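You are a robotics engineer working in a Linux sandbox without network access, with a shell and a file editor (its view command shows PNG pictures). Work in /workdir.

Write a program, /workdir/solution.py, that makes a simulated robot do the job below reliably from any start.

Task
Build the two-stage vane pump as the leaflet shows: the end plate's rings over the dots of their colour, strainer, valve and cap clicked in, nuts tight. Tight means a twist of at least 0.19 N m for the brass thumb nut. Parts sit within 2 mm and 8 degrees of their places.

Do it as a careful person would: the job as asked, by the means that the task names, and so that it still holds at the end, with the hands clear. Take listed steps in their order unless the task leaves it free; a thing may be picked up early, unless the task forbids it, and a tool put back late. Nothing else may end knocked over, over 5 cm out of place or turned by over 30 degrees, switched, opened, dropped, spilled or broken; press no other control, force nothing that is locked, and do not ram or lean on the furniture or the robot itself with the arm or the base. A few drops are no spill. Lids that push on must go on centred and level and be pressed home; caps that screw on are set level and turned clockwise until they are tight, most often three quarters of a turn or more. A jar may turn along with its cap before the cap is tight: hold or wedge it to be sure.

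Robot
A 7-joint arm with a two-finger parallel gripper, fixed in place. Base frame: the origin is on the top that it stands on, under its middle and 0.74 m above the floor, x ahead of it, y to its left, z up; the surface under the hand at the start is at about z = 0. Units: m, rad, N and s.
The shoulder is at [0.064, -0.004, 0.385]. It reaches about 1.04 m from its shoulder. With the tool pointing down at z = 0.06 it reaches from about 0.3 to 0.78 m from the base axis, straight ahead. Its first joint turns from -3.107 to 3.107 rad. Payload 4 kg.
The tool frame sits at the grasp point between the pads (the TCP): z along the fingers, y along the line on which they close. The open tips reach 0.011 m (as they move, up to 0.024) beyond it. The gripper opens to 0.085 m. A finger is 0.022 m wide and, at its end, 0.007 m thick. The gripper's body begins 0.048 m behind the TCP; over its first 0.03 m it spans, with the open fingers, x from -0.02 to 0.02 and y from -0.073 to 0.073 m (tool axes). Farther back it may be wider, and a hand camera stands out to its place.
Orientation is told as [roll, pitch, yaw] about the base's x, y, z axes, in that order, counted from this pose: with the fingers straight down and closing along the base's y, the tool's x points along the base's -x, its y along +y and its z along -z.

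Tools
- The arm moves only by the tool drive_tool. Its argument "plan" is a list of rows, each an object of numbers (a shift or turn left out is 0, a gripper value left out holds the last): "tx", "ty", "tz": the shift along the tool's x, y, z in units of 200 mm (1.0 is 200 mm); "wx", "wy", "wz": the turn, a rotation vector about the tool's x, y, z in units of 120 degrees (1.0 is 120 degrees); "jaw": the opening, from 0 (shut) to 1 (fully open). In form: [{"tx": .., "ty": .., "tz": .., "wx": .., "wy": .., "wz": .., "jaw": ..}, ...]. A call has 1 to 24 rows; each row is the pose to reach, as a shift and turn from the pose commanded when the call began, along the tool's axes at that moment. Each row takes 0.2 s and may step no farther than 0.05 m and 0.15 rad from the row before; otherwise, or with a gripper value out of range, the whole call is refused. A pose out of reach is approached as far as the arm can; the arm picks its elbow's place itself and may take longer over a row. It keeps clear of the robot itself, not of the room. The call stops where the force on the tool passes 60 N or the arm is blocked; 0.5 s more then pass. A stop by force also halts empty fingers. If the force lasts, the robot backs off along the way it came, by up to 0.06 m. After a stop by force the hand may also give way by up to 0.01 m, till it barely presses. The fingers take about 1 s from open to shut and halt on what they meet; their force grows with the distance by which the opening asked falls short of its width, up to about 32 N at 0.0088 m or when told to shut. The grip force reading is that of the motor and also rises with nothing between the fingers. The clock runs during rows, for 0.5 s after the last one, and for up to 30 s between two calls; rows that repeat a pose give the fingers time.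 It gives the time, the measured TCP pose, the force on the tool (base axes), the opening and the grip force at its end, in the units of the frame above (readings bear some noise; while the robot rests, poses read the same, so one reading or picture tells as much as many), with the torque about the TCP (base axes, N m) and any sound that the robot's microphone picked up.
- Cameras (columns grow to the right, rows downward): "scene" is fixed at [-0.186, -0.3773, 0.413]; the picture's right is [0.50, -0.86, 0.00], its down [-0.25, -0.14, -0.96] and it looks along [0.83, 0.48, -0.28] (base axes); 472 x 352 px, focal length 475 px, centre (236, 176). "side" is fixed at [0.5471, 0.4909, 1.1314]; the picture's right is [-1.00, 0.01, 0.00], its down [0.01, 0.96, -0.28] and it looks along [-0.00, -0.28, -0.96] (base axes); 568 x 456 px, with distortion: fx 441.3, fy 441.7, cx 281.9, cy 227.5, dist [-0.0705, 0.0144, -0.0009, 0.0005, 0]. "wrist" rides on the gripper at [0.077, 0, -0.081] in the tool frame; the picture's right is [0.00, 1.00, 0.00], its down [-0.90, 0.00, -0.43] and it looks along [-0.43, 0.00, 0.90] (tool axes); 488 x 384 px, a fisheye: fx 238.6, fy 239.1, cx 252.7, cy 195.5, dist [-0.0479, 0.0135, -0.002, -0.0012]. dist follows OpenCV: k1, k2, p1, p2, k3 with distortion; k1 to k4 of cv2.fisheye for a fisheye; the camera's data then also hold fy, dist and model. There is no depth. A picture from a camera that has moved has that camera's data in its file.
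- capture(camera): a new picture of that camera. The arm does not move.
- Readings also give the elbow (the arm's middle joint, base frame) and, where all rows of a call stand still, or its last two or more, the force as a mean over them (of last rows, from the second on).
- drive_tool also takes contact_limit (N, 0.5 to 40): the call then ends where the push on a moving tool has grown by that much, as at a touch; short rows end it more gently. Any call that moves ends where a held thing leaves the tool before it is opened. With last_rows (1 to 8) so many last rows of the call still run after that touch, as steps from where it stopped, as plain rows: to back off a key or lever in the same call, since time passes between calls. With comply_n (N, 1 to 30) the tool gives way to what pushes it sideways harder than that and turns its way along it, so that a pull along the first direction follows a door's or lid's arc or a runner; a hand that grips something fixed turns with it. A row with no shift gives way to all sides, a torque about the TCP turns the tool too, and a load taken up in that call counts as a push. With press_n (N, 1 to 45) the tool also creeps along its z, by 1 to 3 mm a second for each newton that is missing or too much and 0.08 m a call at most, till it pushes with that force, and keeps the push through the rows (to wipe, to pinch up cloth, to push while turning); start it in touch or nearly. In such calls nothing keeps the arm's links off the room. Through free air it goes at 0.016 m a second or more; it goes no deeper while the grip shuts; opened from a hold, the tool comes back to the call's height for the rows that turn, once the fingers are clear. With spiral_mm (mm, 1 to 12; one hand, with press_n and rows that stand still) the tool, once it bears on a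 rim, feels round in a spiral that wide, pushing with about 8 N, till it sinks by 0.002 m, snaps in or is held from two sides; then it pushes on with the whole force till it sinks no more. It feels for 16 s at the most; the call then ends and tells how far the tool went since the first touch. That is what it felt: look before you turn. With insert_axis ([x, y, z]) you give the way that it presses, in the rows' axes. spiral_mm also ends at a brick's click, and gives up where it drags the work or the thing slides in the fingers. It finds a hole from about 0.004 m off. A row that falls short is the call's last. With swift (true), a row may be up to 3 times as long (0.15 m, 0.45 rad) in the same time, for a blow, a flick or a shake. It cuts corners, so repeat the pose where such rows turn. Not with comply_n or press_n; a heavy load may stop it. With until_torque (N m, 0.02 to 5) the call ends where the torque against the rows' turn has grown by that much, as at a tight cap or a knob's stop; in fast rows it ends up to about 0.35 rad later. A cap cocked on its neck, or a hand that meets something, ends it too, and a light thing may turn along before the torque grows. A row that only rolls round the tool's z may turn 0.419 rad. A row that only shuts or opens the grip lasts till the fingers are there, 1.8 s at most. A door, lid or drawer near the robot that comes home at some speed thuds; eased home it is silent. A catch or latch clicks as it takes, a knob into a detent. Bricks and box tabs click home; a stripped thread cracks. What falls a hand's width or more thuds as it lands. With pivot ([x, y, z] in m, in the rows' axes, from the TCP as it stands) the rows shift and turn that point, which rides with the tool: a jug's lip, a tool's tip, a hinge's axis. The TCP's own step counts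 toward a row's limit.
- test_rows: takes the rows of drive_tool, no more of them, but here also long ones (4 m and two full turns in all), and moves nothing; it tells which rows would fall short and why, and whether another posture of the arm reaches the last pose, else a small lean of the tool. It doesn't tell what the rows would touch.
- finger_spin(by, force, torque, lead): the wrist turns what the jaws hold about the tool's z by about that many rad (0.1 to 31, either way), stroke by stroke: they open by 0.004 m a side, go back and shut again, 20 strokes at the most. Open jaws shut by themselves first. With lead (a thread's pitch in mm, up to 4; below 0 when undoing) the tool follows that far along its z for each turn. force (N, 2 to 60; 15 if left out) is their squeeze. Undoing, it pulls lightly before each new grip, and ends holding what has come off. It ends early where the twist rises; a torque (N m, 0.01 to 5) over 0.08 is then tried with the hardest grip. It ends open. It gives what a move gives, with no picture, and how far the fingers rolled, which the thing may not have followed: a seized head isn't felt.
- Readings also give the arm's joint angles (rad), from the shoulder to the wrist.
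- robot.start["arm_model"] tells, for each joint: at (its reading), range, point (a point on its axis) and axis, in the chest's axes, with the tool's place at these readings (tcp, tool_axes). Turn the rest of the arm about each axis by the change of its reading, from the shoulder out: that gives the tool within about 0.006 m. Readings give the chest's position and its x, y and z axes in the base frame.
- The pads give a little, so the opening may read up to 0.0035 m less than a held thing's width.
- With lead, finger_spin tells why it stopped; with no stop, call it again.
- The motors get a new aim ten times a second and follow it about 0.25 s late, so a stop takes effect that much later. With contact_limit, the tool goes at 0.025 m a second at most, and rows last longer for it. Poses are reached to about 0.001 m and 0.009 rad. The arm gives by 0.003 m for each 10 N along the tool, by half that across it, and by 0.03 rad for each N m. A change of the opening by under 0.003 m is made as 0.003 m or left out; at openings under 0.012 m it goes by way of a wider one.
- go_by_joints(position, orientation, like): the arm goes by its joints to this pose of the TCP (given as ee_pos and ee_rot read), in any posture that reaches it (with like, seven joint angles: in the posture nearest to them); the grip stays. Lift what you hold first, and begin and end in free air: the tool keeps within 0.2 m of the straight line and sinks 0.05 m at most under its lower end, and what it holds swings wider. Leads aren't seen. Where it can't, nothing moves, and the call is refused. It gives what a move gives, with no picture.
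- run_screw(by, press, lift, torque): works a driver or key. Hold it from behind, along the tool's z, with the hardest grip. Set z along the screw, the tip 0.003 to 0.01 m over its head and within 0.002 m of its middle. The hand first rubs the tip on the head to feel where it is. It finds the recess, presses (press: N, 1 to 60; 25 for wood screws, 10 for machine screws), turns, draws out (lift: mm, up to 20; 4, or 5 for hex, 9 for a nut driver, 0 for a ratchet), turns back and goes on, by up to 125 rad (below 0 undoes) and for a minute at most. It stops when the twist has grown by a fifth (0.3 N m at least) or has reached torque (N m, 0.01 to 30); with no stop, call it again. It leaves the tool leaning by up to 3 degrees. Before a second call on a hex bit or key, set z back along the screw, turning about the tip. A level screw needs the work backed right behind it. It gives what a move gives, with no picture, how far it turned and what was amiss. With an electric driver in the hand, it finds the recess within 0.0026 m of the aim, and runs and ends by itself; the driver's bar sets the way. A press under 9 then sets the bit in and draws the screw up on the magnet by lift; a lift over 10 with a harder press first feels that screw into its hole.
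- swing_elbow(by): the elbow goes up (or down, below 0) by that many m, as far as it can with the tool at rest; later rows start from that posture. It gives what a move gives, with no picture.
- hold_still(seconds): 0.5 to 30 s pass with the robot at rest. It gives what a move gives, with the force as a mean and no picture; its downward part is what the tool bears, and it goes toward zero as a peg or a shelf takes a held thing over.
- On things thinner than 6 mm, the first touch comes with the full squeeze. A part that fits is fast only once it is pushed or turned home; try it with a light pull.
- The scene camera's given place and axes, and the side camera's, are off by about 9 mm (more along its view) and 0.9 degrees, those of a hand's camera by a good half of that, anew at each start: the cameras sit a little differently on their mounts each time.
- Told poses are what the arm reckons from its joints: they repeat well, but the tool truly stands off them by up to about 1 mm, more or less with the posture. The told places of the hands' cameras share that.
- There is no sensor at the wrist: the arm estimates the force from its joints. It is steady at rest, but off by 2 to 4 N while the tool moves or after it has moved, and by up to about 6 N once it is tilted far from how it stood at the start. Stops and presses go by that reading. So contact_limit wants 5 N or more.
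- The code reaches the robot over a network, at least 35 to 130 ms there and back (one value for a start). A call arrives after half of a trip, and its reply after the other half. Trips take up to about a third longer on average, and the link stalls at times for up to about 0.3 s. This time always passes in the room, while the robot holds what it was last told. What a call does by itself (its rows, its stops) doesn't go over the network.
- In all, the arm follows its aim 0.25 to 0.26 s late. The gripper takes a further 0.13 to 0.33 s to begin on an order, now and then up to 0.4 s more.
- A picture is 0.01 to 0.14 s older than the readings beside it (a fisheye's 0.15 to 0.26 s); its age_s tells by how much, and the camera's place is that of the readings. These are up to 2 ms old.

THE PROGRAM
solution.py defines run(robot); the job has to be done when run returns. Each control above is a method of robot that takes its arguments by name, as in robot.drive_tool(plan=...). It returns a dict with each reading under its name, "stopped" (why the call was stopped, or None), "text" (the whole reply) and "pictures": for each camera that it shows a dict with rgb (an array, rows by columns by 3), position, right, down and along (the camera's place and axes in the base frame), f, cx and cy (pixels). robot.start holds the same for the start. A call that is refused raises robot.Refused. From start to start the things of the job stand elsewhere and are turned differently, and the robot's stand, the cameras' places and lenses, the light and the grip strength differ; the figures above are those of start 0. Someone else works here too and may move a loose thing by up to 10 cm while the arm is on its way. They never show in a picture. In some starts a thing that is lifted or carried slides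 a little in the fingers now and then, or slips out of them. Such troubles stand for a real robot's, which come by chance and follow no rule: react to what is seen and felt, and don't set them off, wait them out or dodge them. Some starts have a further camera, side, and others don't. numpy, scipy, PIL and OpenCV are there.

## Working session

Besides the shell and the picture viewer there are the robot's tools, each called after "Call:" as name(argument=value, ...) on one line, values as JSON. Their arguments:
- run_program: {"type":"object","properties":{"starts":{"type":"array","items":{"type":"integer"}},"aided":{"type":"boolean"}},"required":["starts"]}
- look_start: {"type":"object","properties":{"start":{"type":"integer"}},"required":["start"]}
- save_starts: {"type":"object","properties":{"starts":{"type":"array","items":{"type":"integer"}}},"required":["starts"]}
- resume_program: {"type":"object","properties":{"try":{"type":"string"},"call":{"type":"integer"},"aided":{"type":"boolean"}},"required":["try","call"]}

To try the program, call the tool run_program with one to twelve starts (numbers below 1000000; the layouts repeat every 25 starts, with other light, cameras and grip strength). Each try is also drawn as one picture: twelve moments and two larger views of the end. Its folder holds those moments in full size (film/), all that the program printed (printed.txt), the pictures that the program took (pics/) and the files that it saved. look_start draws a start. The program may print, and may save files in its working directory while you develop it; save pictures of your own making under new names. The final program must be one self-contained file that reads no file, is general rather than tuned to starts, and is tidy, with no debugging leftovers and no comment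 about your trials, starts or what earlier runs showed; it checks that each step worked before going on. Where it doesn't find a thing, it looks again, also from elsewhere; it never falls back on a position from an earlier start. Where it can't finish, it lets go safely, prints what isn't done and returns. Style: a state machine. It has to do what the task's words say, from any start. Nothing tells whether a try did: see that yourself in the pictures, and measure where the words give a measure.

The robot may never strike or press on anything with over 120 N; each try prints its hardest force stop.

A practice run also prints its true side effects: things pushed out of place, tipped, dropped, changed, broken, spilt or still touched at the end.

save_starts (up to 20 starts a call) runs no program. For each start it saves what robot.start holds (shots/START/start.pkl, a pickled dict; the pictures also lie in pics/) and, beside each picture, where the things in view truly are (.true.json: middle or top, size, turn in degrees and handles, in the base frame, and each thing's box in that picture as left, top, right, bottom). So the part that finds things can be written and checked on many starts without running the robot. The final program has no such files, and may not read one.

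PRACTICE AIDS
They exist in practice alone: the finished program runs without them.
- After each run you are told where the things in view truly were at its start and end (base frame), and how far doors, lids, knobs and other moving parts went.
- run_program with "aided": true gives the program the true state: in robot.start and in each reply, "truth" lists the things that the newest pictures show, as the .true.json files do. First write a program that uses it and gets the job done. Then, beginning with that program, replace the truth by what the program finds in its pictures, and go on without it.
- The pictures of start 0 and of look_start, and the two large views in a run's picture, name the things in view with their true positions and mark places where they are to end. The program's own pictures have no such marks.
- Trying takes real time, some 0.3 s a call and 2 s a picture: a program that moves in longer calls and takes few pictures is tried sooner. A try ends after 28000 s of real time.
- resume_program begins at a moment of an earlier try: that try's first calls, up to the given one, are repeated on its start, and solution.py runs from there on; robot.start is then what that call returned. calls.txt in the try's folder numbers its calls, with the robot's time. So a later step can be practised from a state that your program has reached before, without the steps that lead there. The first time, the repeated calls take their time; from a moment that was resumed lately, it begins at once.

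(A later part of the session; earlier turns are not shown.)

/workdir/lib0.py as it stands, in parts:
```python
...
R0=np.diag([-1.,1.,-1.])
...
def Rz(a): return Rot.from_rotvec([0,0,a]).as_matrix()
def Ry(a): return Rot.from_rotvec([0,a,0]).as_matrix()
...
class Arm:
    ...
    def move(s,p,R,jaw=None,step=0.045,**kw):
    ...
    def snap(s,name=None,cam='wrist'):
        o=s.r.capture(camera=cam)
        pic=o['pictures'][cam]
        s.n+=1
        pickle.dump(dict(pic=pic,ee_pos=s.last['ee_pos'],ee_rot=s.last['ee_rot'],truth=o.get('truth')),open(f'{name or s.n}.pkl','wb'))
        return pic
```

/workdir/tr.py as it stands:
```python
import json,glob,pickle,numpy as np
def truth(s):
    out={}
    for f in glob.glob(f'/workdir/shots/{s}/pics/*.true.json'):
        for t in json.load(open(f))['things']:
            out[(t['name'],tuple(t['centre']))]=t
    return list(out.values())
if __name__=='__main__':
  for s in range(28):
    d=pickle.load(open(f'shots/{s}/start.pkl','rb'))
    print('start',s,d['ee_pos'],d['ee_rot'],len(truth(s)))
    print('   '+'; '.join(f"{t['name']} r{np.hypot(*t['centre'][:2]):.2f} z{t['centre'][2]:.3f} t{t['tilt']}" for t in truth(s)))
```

View /workdir/v/a.png

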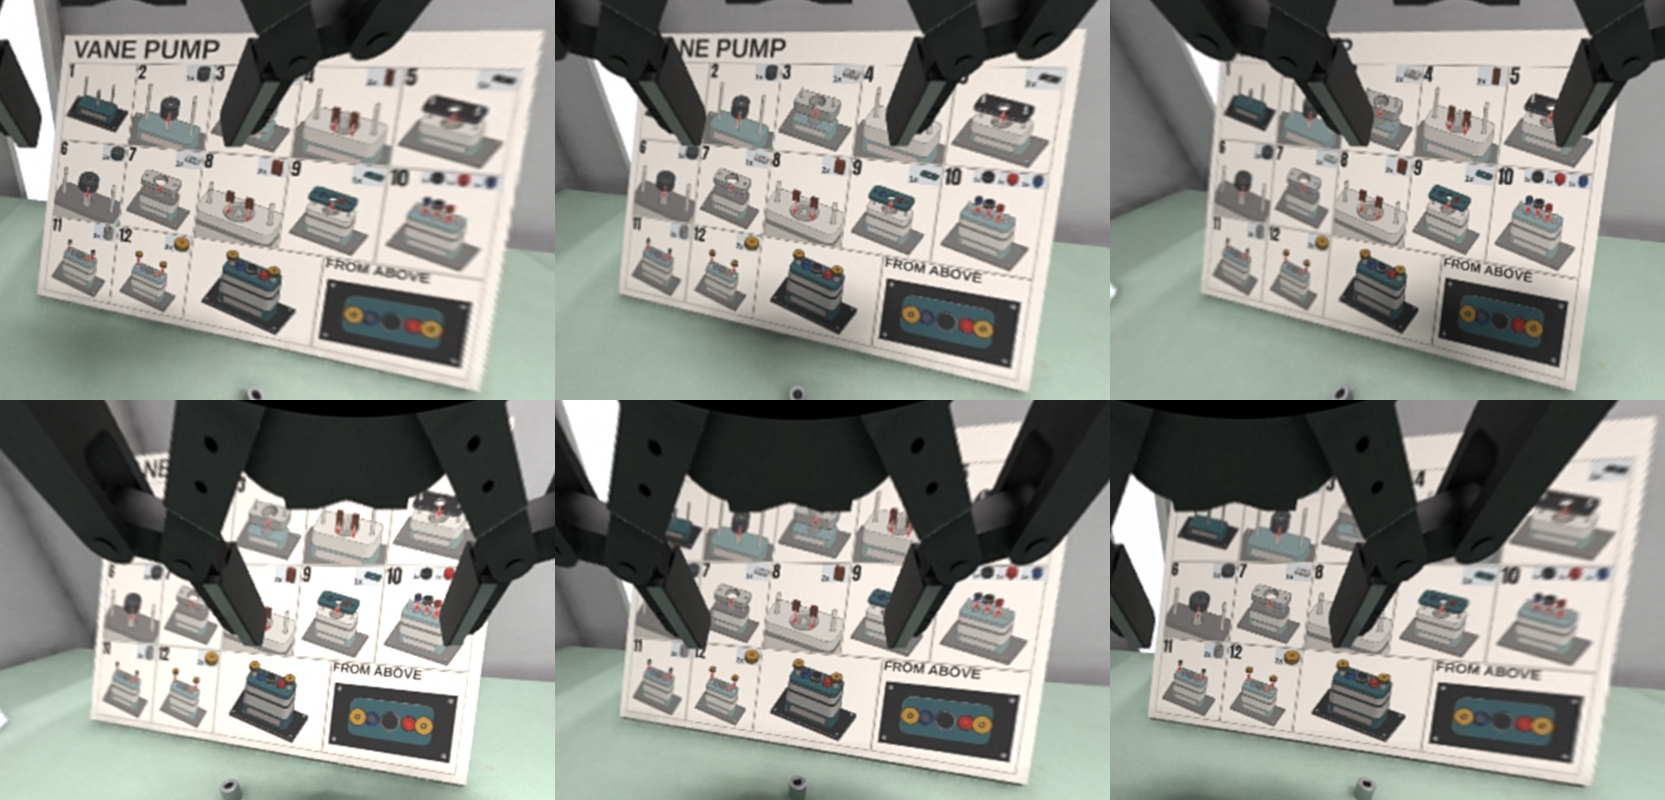

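```bash
cd /workdir; cat lib0.py > solution.py; cat >> solution.py <<'E'
CAM=np.array([0.077,0,-0.081]); AL=np.array([-0.43,0,0.903])
def T(yaw,tilt): return Rz(yaw)@Ry(-tilt)@R0
def run(robot):
    a=Arm(robot)
    def view(c,R,dist,name):
        p=np.array(c)-R@(CAM+AL*dist)
        o=a.move(p,R)
        if o['stopped']: print(name,o['stopped'])
        a.snap(name)
    def up():
        a.move(a.p+[0,0,0.1],a.R)
    d=np.radians(-47)
    u=np.array([np.cos(d),np.sin(d),0]); v=np.array([-u[1],u[0],0])
    a.move([0.55,0.1,0.25],T(d,0.4))
    a.snap('l')
    o=robot.capture(camera='wrist')
    for t in o['truth']:
        if t['name'] in('pump leaflet',): print(t)
    c=[0.534,0.17,0.03]
    for k,yaw in enumerate([-1.2,-0.6,0,0.6,1.2,1.8]):
        a.move([0.53,0.17,0.2],T(yaw,0))
        p=np.array([0.53,0.17,0.15])
        a.move(p,T(yaw,0)); a.snap(f'base{k}')
    def close(c,name,z=0.05,yaws=(0,0.9,-0.9),tilt=0):
        for k,yaw in enumerate(yaws):
            R=T(yaw+np.arctan2(c[1],c[0]),tilt)
            p=np.array([c[0],c[1],z])+R@np.array([-0.03,0,0])
            if k==0: a.move(a.p*[1,1,0]+[0,0,0.17],a.R); a.move(p*[1,1,0]+[0,0,0.17],R)
            o=a.move(p,R)
            if o['stopped']: print(name,o['stopped'])
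            a.snap(f'{name}{k}')
    close([0.649,0.14],'trotor',0.06)
    close([0.62,0.06],'cap',0.045,yaws=(0,-0.7))
    close([0.456,-0.038],'end',0.05)
    close([0.381,0.013],'mid',0.05)
    close([0.388,-0.135],'str',0.04)
    close([0.33,0.09],'vholder',0.04)
    close([0.347,0.188],'nut',0.04)
    close([0.438,0.219],'valve',0.04)
    close([0.463,0.371],'svane',0.04)
    close([0.61,0.34],'tvane',0.06)
    close([0.617,0.498],'srotor',0.05,tilt=0.3,yaws=(0,0.3))
    close([0.772,0.382],'tstator',0.07,tilt=0.5,yaws=(0,0.3))
    close([0.909,0.308],'sstator',0.06,tilt=0.8,yaws=(0,))
    up()
E
```

```text
(no output)
```

Call:
run_program(starts=[0], aided=true)

```text
start 0: the program ran to its end; ended at 124 s after 116 calls; force stops 0; side effects: none; picture: runs/005_start0/film.png
truly, at the start (base frame, m): tall stator middle [0.772, 0.382, 0.015], turned 166.0 degrees; tall rotor middle [0.649, 0.14, 0.015], turned -121.0 degrees; tall vane middle [0.63, 0.384, 0.023], turned -111.0 degrees; tall vane middle [0.619, 0.356, 0.023], turned -111.0 degrees; middle plate middle [0.381, 0.013, 0.016], turned -124.0 degrees; short stator middle [0.909, 0.308, 0.009], turned 86.0 degrees; short rotor middle [0.617, 0.498, 0.009], turned 35.0 degrees; short vane middle [0.463, 0.371, 0.009], turned -9.0 degrees; end plate middle [0.456, -0.038, 0.017], turned -124.0 degrees; steel spacer middle [0.476, -0.25, 0.008], turned -95.0 degrees; steel spacer middle [0.645, 0.045, 0.008], turned 15.0 degrees; inlet strainer middle [0.388, -0.135, 0.009], turned 44.0 degrees; exhaust valve middle [0.438, 0.219, 0.009], turned -119.0 degrees; shaft cap middle [0.61, 0.078, 0.009], turned -180.0 degrees; brass thumb nut middle [0.347, 0.188, 0.007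], turned 131.0 degrees; brass thumb nut middle [0.263, 0.135, 0.007], turned 18.0 degrees
truly, at the end (base frame, m): tall stator middle [0.772, 0.382, 0.015], turned 166.0 degrees; tall rotor middle [0.649, 0.14, 0.015], turned -121.0 degrees; tall vane middle [0.63, 0.384, 0.023], turned -111.0 degrees; tall vane middle [0.619, 0.356, 0.023], turned -111.0 degrees; middle plate middle [0.381, 0.013, 0.016], turned -124.0 degrees; short stator middle [0.909, 0.308, 0.009], turned 86.0 degrees; short rotor middle [0.617, 0.498, 0.009], turned 35.0 degrees; short vane middle [0.463, 0.371, 0.009], turned -9.0 degrees; end plate middle [0.456, -0.038, 0.017], turned -124.0 degrees; steel spacer middle [0.476, -0.25, 0.008], turned -95.0 degrees; steel spacer middle [0.645, 0.045, 0.008], turned 15.0 degrees; inlet strainer middle [0.388, -0.135, 0.009], turned 44.0 degrees; exhaust valve middle [0.438, 0.219, 0.009], turned -119.0 degrees; shaft cap middle [0.61, 0.078, 0.009], turned -180.0 degrees; brass thumb nut middle [0.263, 0.2, 0.007], turned 128.0 degrees; brass thumb nut middle [0.263, 0.135, 0.007], turned 18.0 degrees
```

```bash
cd /workdir; cat runs/005_start0/printed.txt; cat > sheet.py <<'E'
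import cv2,numpy as np,pickle,sys
def sheet(ims,cols,out,labels=None):
    ims=[i.copy() for i in ims]
    if labels:
        for i,l in zip(ims,labels): cv2.putText(i,str(l),(4,16),0,0.55,(0,255,255),1)
    h=max(i.shape[0] for i in ims); w=max(i.shape[1] for i in ims)
    ims=[np.pad(i,((0,h-i.shape[0]),(0,w-i.shape[1]),(0,0))) for i in ims]
    while len(ims)%cols: ims.append(np.zeros_like(ims[0]))
    cv2.imwrite(out,np.vstack([np.hstack(ims[i:i+cols]) for i in range(0,len(ims),cols)]))
E
python3 -c "
from sheet import *
def L(n): return pickle.load(open(f'runs/005_start0/{n}.pkl','rb'))['pic']['rgb'][...,::-1]
n=['base%d'%k for k in range(6)]
sheet([cv2.resize(L(x)[20:300,70:420],None,fx=1.6,fy=1.6,interpolation=cv2.INTER_CUBIC) for x in n],3,'v/a.png',n)
n=['trotor0','trotor1','cap0','end0','mid0','str0','str1','str2','vholder0','nut0','valve0','valve1']
sheet([cv2.resize(L(x)[70:290,140:360],None,fx=2,fy=2,interpolation=cv2.INTER_CUBIC) for x in n],4,'v/b.png',n)
"
```

```text
(no output)
```

View /workdir/v/a.png

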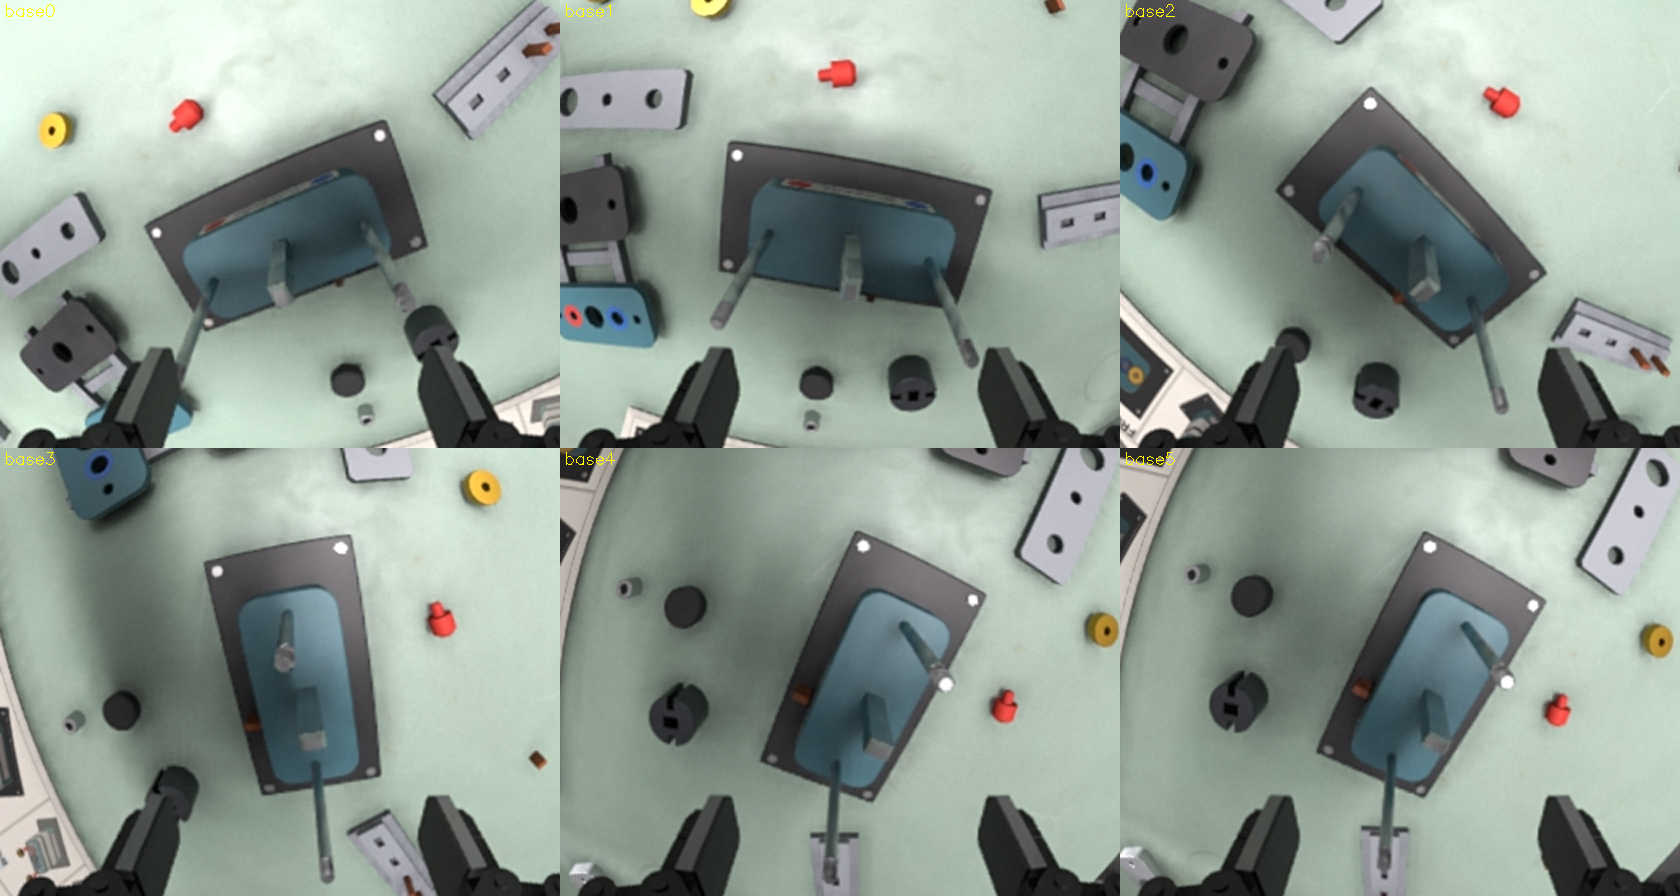

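View /workdir/v/b.png

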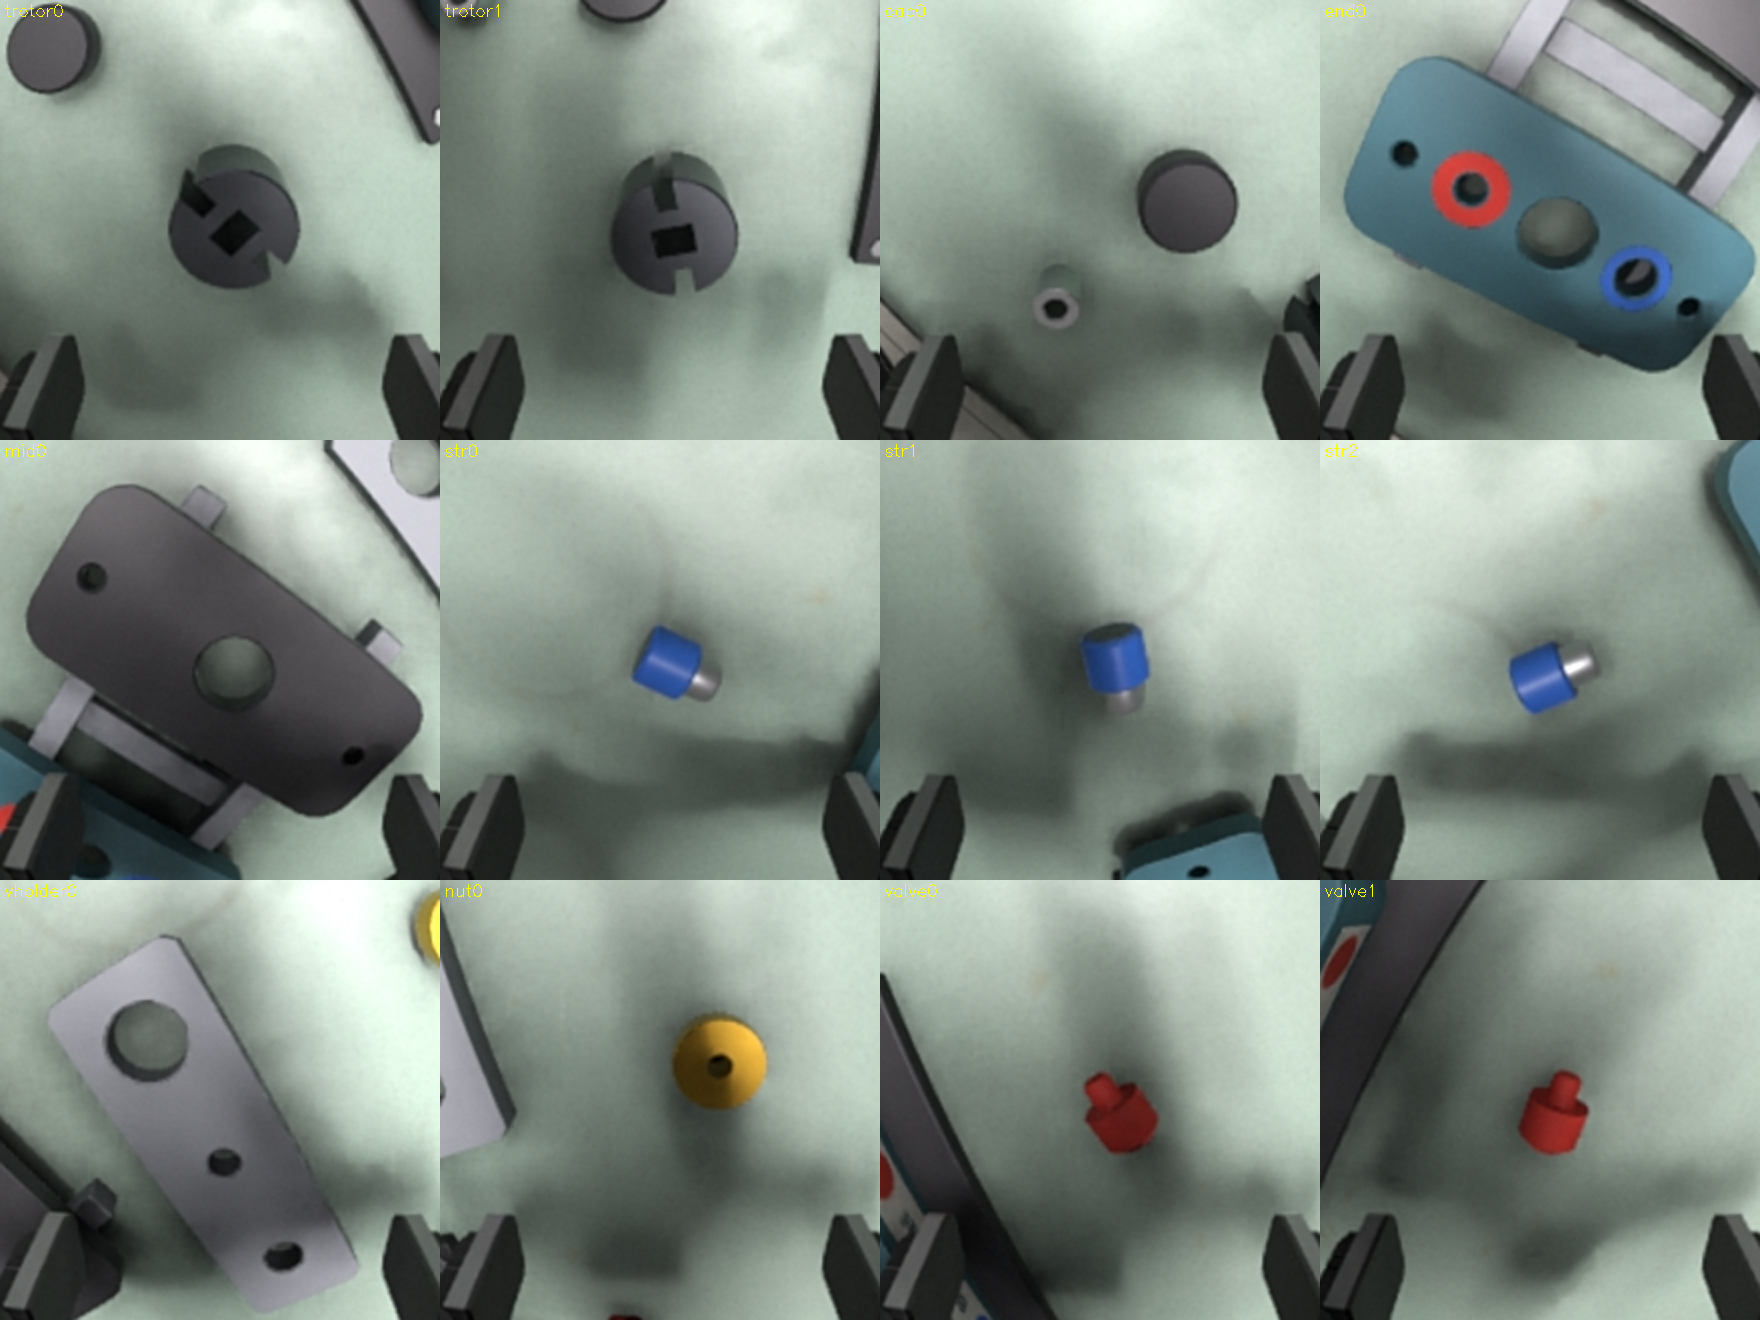

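```bash
cd /workdir; python3 -c "
from sheet import *
def L(n): return pickle.load(open(f'runs/005_start0/{n}.pkl','rb'))['pic']['rgb'][...,::-1]
n=['svane0','svane1','tvane0','tvane1','srotor0','tstator0','tstator1','sstator0']
sheet([cv2.resize(L(x)[70:290,140:360],None,fx=2,fy=2,interpolation=cv2.INTER_CUBIC) for x in n],4,'v/b.png',n)
import json
for s in (1,17,2,4,5,8,12,15,26):
  from tr import truth
  for t in truth(s):
    if t['name'] in ('pump leaflet','plate rest','valve holder','vane holder'): print(s,{k:v for k,v in t.items() if k!='box'})
import glob
for s in range(28):
  print(s,[ (t['name'],t['centre'],t['tilt'],t['foot_top_z']) for t in truth(s) if t['name']=='shaft cap' and t['centre'][2]>0.0095 or t['name']=='short vane' and (t['centre'][2]>0.0095 or t['tilt'])])
for x in ['base0','vholder0','tvane0']:
  print(x,[t for t in pickle.load(open(f'runs/005_start0/{x}.pkl','rb'))['truth'] if t['name'] in ('pump leaflet','plate rest','valve holder','vane holder') or 'base' in t['name'] or 'body' in t['name']])
"
```

```text
1 {'name': 'plate rest', 'centre': [0.398, 0.036, 0.006], 'size': [0.076, 0.16, 0.012], 'yaw': -141.0, 'tilt': 0, 'foot_top_z': [0.0, 0.012]}
1 {'name': 'pump leaflet', 'centre': [0.733, 0.003, 0.133], 'size': [0.42, 0.193, 0.265], 'yaw': -133.0, 'tilt': 0, 'foot_top_z': [0.0, 0.265]}
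17 {'name': 'plate rest', 'centre': [0.441, -0.009, 0.006], 'size': [0.076, 0.16, 0.012], 'yaw': -103.0, 'tilt': 0, 'foot_top_z': [0.0, 0.012]}
17 {'name': 'valve holder', 'centre': [0.347, 0.092, 0.006], 'size': [0.124, 0.04, 0.012], 'yaw': -135.0, 'tilt': 0, 'foot_top_z': [0.0, 0.012]}
17 {'name': 'pump leaflet', 'centre': [0.767, 0.001, 0.133], 'size': [0.42, 0.193, 0.265], 'yaw': -136.0, 'tilt': 0, 'foot_top_z': [0.0, 0.265]}
2 {'name': 'vane holder', 'centre': [0.534, 0.298, 0.007], 'size': [0.124, 0.04, 0.014], 'yaw': -127.0, 'tilt': 0, 'foot_top_z': [0.0, 0.014]}
4 {'name': 'valve holder', 'centre': [0.311, 0.057, 0.006], 'size': [0.124, 0.04, 0.012], 'yaw': -135.0, 'tilt': 0, 'foot_top_z': [0.0, 0.012]}
5 {'name': 'vane holder', 'centre': [0.412, 0.277, 0.007], 'size': [0.124, 0.04, 0.014], 'yaw': -129.0, 'tilt': 0, 'foot_top_z': [0.0, 0.014]}
8 {'name': 'plate rest', 'centre': [0.483, -0.006, 0.006], 'size': [0.076, 0.16, 0.012], 'yaw': -141.0, 'tilt': 0, 'foot_top_z': [0.0, 0.012]}
12 {'name': 'valve holder', 'centre': [0.382, 0.127, 0.006], 'size': [0.124, 0.04, 0.012], 'yaw': -135.0, 'tilt': 0, 'foot_top_z': [0.0, 0.012]}
15 {'name': 'valve holder', 'centre': [0.311, 0.127, 0.006], 'size': [0.124, 0.04, 0.012], 'yaw': -135.0, 'tilt': 0, 'foot_top_z': [0.0, 0.012]}
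15 {'name': 'vane holder', 'centre': [0.674, 0.349, 0.007], 'size': [0.124, 0.04, 0.014], 'yaw': -109.0, 'tilt': 0, 'foot_top_z': [0.0, 0.014]}
26 {'name': 'valve holder', 'centre': [0.311, 0.127, 0.006], 'size': [0.124, 0.04, 0.012], 'yaw': -135.0, 'tilt': 0, 'foot_top_z': [0.0, 0.012]}
26 {'name': 'vane holder', 'centre': [0.651, 0.358, 0.007], 'size': [0.124, 0.04, 0.014], 'yaw': -152.0, 'tilt': 0, 'foot_top_z': [0.0, 0.014]}
0 []
1 [('shaft cap', [0.541, 0.199, 0.017], 0, [0.008, 0.026])]
2 [('shaft cap', [0.421, 0.053, 0.014], 90, [-0.006, 0.033])]
3 []
4 [('shaft cap', [0.427, 0.076, 0.017], 0, [0.008, 0.026])]
5 [('shaft cap', [0.46, 0.186, 0.01], 9, [-0.001, 0.022])]
6 [('shaft cap', [0.52, 0.208, 0.017], 0, [0.008, 0.026])]
7 []
8 []
9 []
10 []
11 []
12 []
13 [('shaft cap', [0.441, -0.005, 0.013], 90, [-0.003, 0.029])]
14 [('shaft cap', [0.435, 0.175, 0.013], 90, [-0.003, 0.029])]
15 []
16 [('shaft cap', [0.545, 0.271, 0.011], 16, [-0.002, 0.024])]
17 []
18 []
19 []
20 [('shaft cap', [0.488, 0.304, 0.013], 90, [-0.005, 0.032])]
21 []
22 []
23 []
24 []
25 [('short vane', [0.562, 0.16, 0.017], 0, [0.008, 0.025])]
26 [('shaft cap', [0.541, 0.199, 0.017], 0, [0.008, 0.026])]
27 [('shaft cap', [0.421, 0.053, 0.014], 90, [-0.006, 0.033])]
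base0 []
vholder0 []
tvane0 []
```

View /workdir/v/b.png

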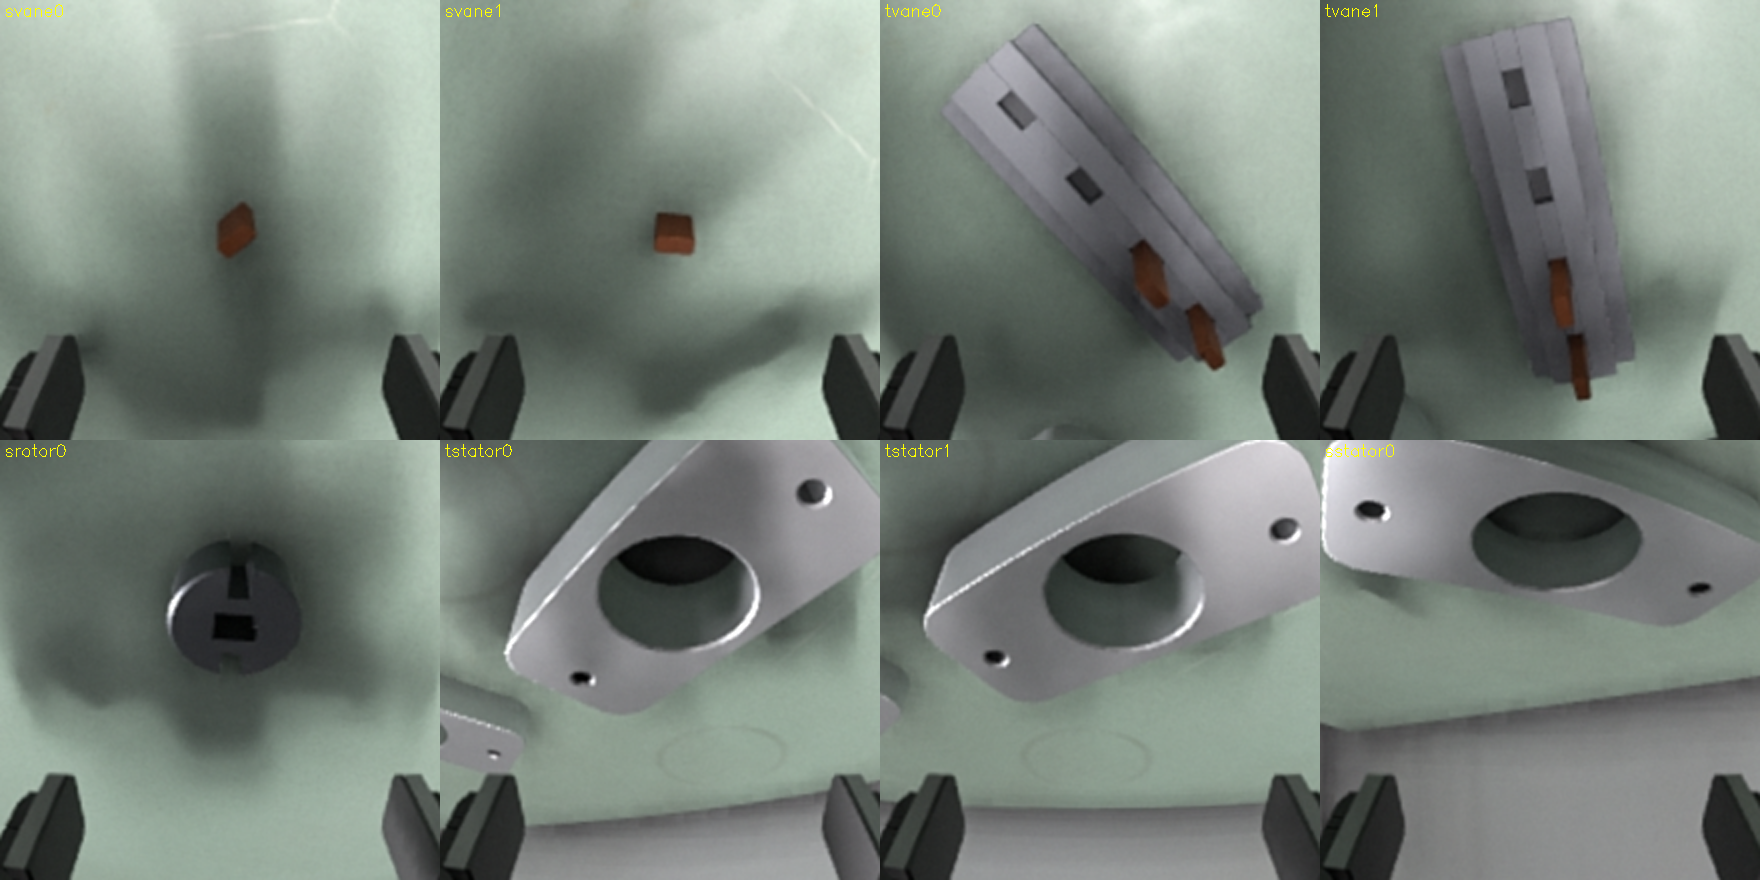

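```bash
cd /workdir; which gcc g++ cc; python3 -c "import matplotlib; print(matplotlib.__version__)"; python3 -c "import numba"; python3 -c "import sklearn"; python3 --version; pip list 2>/dev/null | head -30; python3 -c "
import cv2,numpy as np,pickle
from tr import truth
im=np.full((1000,1300,3),255,np.uint8)
def px(x,y): return int(650-y*1000),int(980-x*1000)
for r in (0.235,0.73,0.9): cv2.circle(im,px(0.06,0),int(r*1000),(200,200,200),1)
col={'stator':(150,150,150),'rotor':(0,0,0),'short vane':(0,80,160),'tall vane':(0,160,160),'plate':(160,160,0),'spacer':(0,200,0),'strainer':(255,0,0),'valve':(0,0,255),'cap':(200,0,200),'nut':(0,200,255)}
for s in range(25):
  for t in truth(s):
    for k,c in col.items():
      if t['name'].endswith(k): 
        p=px(*t['centre'][:2]); cv2.circle(im,p,5,c,-1); cv2.putText(im,str(s),(p[0]+5,p[1]),0,0.35,c,1)
        if k=='stator':
          a=np.radians(t['yaw']); d=np.array([np.cos(a),np.sin(a)])*0.03; c0=np.array(t['centre'][:2]); cv2.line(im,px(*(c0-d)),px(*(c0+d)),c,1)
cv2.imwrite('v/a.png',im)
for s in range(0,28,2):
  d=pickle.load(open(f'shots/{s}/start.pkl','rb')); w=d['pictures']['wrist']; am=d['arm_model']
  Rt=np.array(am['tool_axes']); M=np.array([w['right'],w['down'],w['along']])
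  print(s,d['joint angles'],w['rgb'].shape,w['f'],w['cx'],w['cy'],w['model'],np.round(Rt@(w['position']-np.array(d['ee_pos'])),4),np.round(Rt@M[2],3),d['pictures']['scene']['position'], am['point'][0])
"
```

```text
Python 3.13.15
0 [0.773, 0.49, -0.133, 1.513, 0.068, 1.141, 2.225] (384, 488, 3) 238.6 252.7 195.5 fisheye [ 0.0765  0.0005 -0.0812] [-0.429  0.     0.904] [-0.186  -0.3773  0.413 ] [0.06, 0.0, -0.1283]
2 [1.103, 0.572, -0.126, 1.415, 0.075, 1.159, 1.902] (384, 488, 3) 238.6 252.7 195.5 fisheye [ 0.0764 -0.0005 -0.081 ] [-0.431  0.002  0.902] [-0.0435 -0.5698  0.468 ] [0.06, 0.0, -0.1283]
4 [-0.215, 0.346, -0.857, 1.627, 0.269, 1.293, 2.454] (384, 488, 3) 238.6 252.7 195.5 fisheye [ 0.0764  0.0003 -0.0813] [-0.43  -0.     0.903] [-0.447  -0.6043  0.5079] [0.06, 0.0, -0.1283]
6 [0.152, 0.646, 0.789, 1.412, -0.464, 1.274, -2.473] (384, 488, 3) 238.6 252.7 195.5 fisheye [ 0.0766  0.0006 -0.0813] [-0.431  0.001  0.902] [-0.1746 -0.3467  0.3944] [0.06, 0.0, -0.1283]
8 [-0.382, 0.654, -0.953, 1.449, 0.539, 1.316, 2.532] (384, 488, 3) 238.6 252.7 195.5 fisheye [ 0.0771 -0.0005 -0.0812] [-0.432 -0.001  0.902] [ 0.0976 -0.5761  0.418 ] [0.06, 0.0, -0.1283]
10 [0.009, 0.553, -0.672, 1.398, 0.346, 1.309, 2.445] (384, 488, 3) 238.6 252.7 195.5 fisheye [ 0.077   0.0005 -0.0813] [-0.431  0.001  0.902] [-0.2872  0.2904  0.5264] [0.06, 0.0, -0.1283]
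12 [1.002, 0.342, -0.073, 1.648, 0.028, 1.154, 2.058] (384, 488, 3) 238.6 252.7 195.5 fisheye [ 0.0774 -0.0001 -0.0814] [-0.43   0.001  0.903] [ 0.0897 -0.4937  0.5284] [0.06, 0.0, -0.1283]
14 [2.114, -0.742, 1.415, 1.723, 0.731, 1.562, 2.381] (384, 488, 3) 238.6 252.7 195.5 fisheye [ 0.0771  0.0002 -0.0813] [-0.431  0.     0.902] [ 0.1473 -0.5224  0.4749] [0.06, 0.0, -0.1283]
16 [-0.73, 0.616, -1.089, 1.618, 0.565, 1.258, 2.677] (384, 488, 3) 238.6 252.7 195.5 fisheye [ 0.077  -0.0001 -0.0812] [-0.431  0.001  0.902] [-0.0784 -0.4722  0.4243] [0.06, 0.0, -0.1283]
18 [-0.023, 0.267, 0.616, 1.611, -0.159, 1.314, -2.48] (384, 488, 3) 238.6 252.7 195.5 fisheye [ 0.0762 -0.0004 -0.081 ] [-0.43  -0.     0.903] [ 0.0545 -0.5933  0.3441] [0.06, 0.0, -0.1283]
20 [2.159, -0.887, 1.314, 1.642, 0.86, 1.723, 2.335] (384, 488, 3) 238.6 252.7 195.5 fisheye [ 0.0772  0.0007 -0.0812] [-0.43  -0.     0.903] [-0.0807 -0.461   0.4534] [0.06, 0.0, -0.1283]
22 [1.047, 0.471, -0.101, 1.417, 0.049, 1.255, 1.99] (384, 488, 3) 238.6 252.7 195.5 fisheye [ 0.0775 -0.0002 -0.081 ] [-0.43  -0.001  0.903] [ 0.1189 -0.6897  0.5039] [0.06, 0.0, -0.1283]
24 [1.112, 0.251, -0.056, 1.616, 0.014, 1.274, 1.972] (384, 488, 3) 238.6 252.7 195.5 fisheye [ 0.0775 -0.     -0.0817] [-0.432 -0.     0.902] [ 0.0293 -0.5472  0.3587] [0.06, 0.0, -0.1283]
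26 [0.641, 0.51, -0.161, 1.529, 0.087, 1.112, 2.323] (384, 488, 3) 238.6 252.7 195.5 fisheye [ 0.0772  0.0004 -0.0812] [-0.43  -0.     0.903] [-0.0996 -0.398   0.4465] [0.06, 0.0, -0.1283]which: no gcc in (/usr/local/sbin:/usr/local/bin:/usr/sbin:/usr/bin:/sbin:/bin)
which: no g++ in (/usr/local/sbin:/usr/local/bin:/usr/sbin:/usr/bin:/sbin:/bin)
which: no cc in (/usr/local/sbin:/usr/local/bin:/usr/sbin:/usr/bin:/sbin:/bin)
Traceback (most recent call last):
  File "<string>", line 1, in <module>
    import matplotlib; print(matplotlib.__version__)
    ^^^^^^^^^^^^^^^^^
ModuleNotFoundError: No module named 'matplotlib'
Traceback (most recent call last):
  File "<string>", line 1, in <module>
    import numba
ModuleNotFoundError: No module named 'numba'
Traceback (most recent call last):
  File "<string>", line 1, in <module>
    import sklearn
ModuleNotFoundError: No module named 'sklearn'
```

View /workdir/v/a.png

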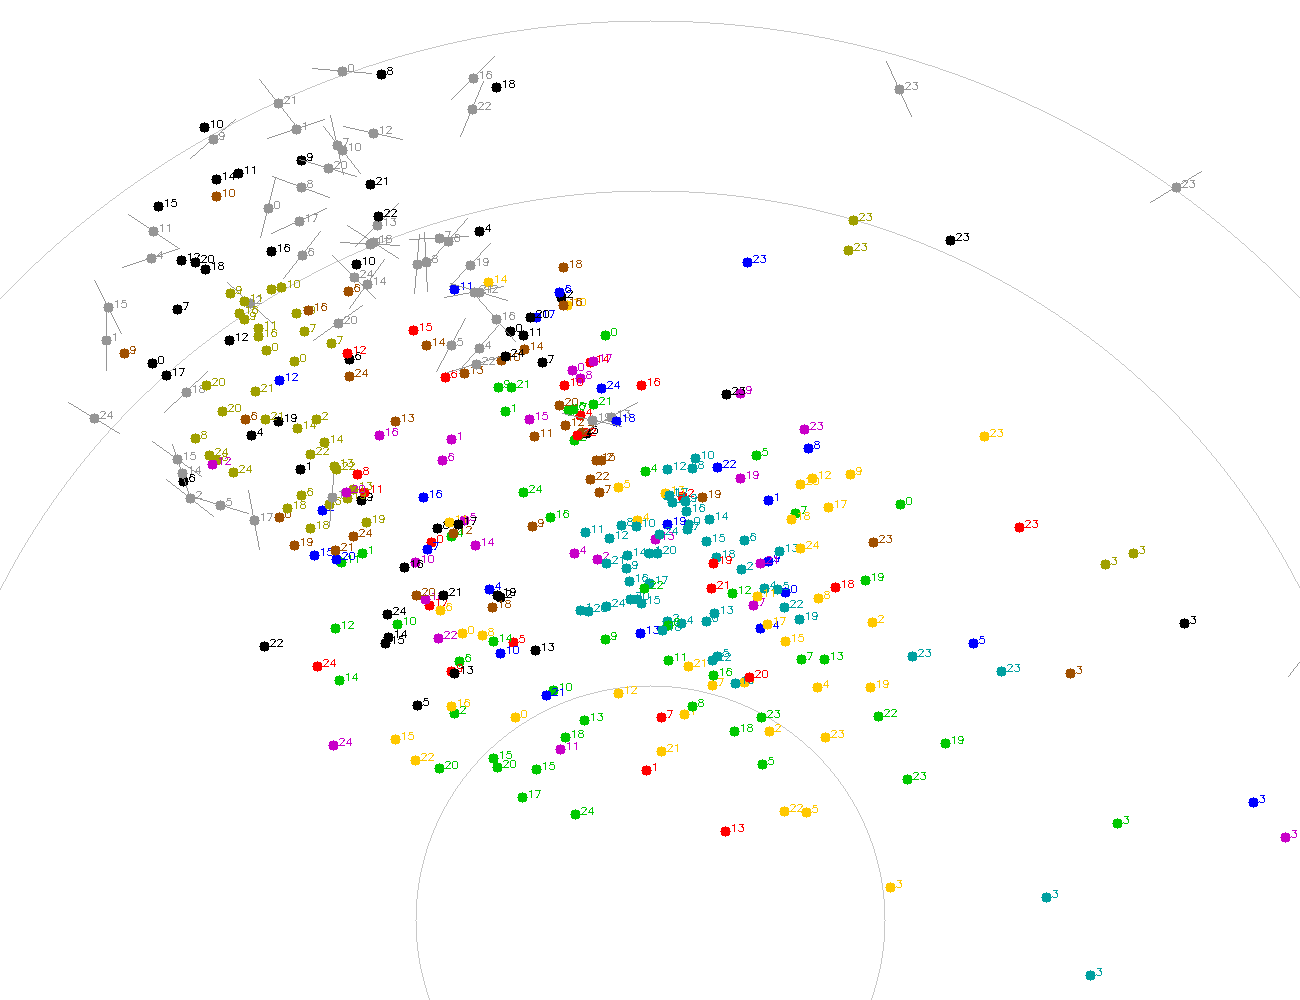

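```bash
cd /workdir; python3 -c "
from sheet import *
S=[3,23,13,24,14,20,16,5,17,1,21,22]
sheet([cv2.imread(f'shots/{s}/pics/000_side.png') for s in S[:6]],3,'v/a.png',S)
sheet([cv2.resize(cv2.imread(f'shots/{s}/pics/000_wrist.png'),None,fx=0.7,fy=0.7,interpolation=cv2.INTER_AREA) for s in range(25)],5,'v/b.png',range(25))
from tr import truth
for s in (3,23): print([(t['name'],t['centre'][:2],t['yaw']) for t in truth(s)])
"
```

```text
[('tall stator', [0.327, -0.657], -38.0), ('tall rotor', [0.518, -0.663], 13.0), ('tall vane', [0.427, -0.483], 110.0), ('tall vane', [0.416, -0.455], 110.0), ('middle plate', [0.083, -0.396], 119.0), ('short stator', [0.355, -0.815], -140.0), ('short rotor', [0.357, -0.534], 7.0), ('short vane', [0.177, -0.668], -46.0), ('short vane', [0.307, -0.42], -36.0), ('end plate', [0.005, -0.44], 119.0), ('steel spacer', [-0.095, -0.404], -122.0), ('steel spacer', [0.157, -0.467], 84.0), ('inlet strainer', [0.178, -0.603], 2.0), ('exhaust valve', [-0.167, -0.412], 98.0), ('shaft cap', [0.143, -0.635], 163.0), ('brass thumb nut', [0.093, -0.24], -179.0)]
[('tall stator', [0.891, -0.249], 24.0), ('tall rotor', [0.74, -0.3], -50.0), ('tall vane', [0.76, -0.203], 170.0), ('tall vane', [0.73, -0.198], 170.0), ('middle plate', [0.324, -0.262], 170.0), ('short stator', [0.793, -0.526], -59.0), ('short rotor', [0.586, -0.076], 51.0), ('short vane', [0.438, -0.223], 122.0), ('end plate', [0.309, -0.351], 170.0), ('steel spacer', [0.201, -0.257], 108.0), ('steel spacer', [0.263, -0.111], -74.0), ('inlet strainer', [0.718, -0.097], 128.0), ('exhaust valve', [0.453, -0.369], -128.0), ('shaft cap', [0.551, -0.154], -151.0), ('brass thumb nut', [0.544, -0.334], 138.0), ('brass thumb nut', [0.243, -0.175], 91.0)]
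```

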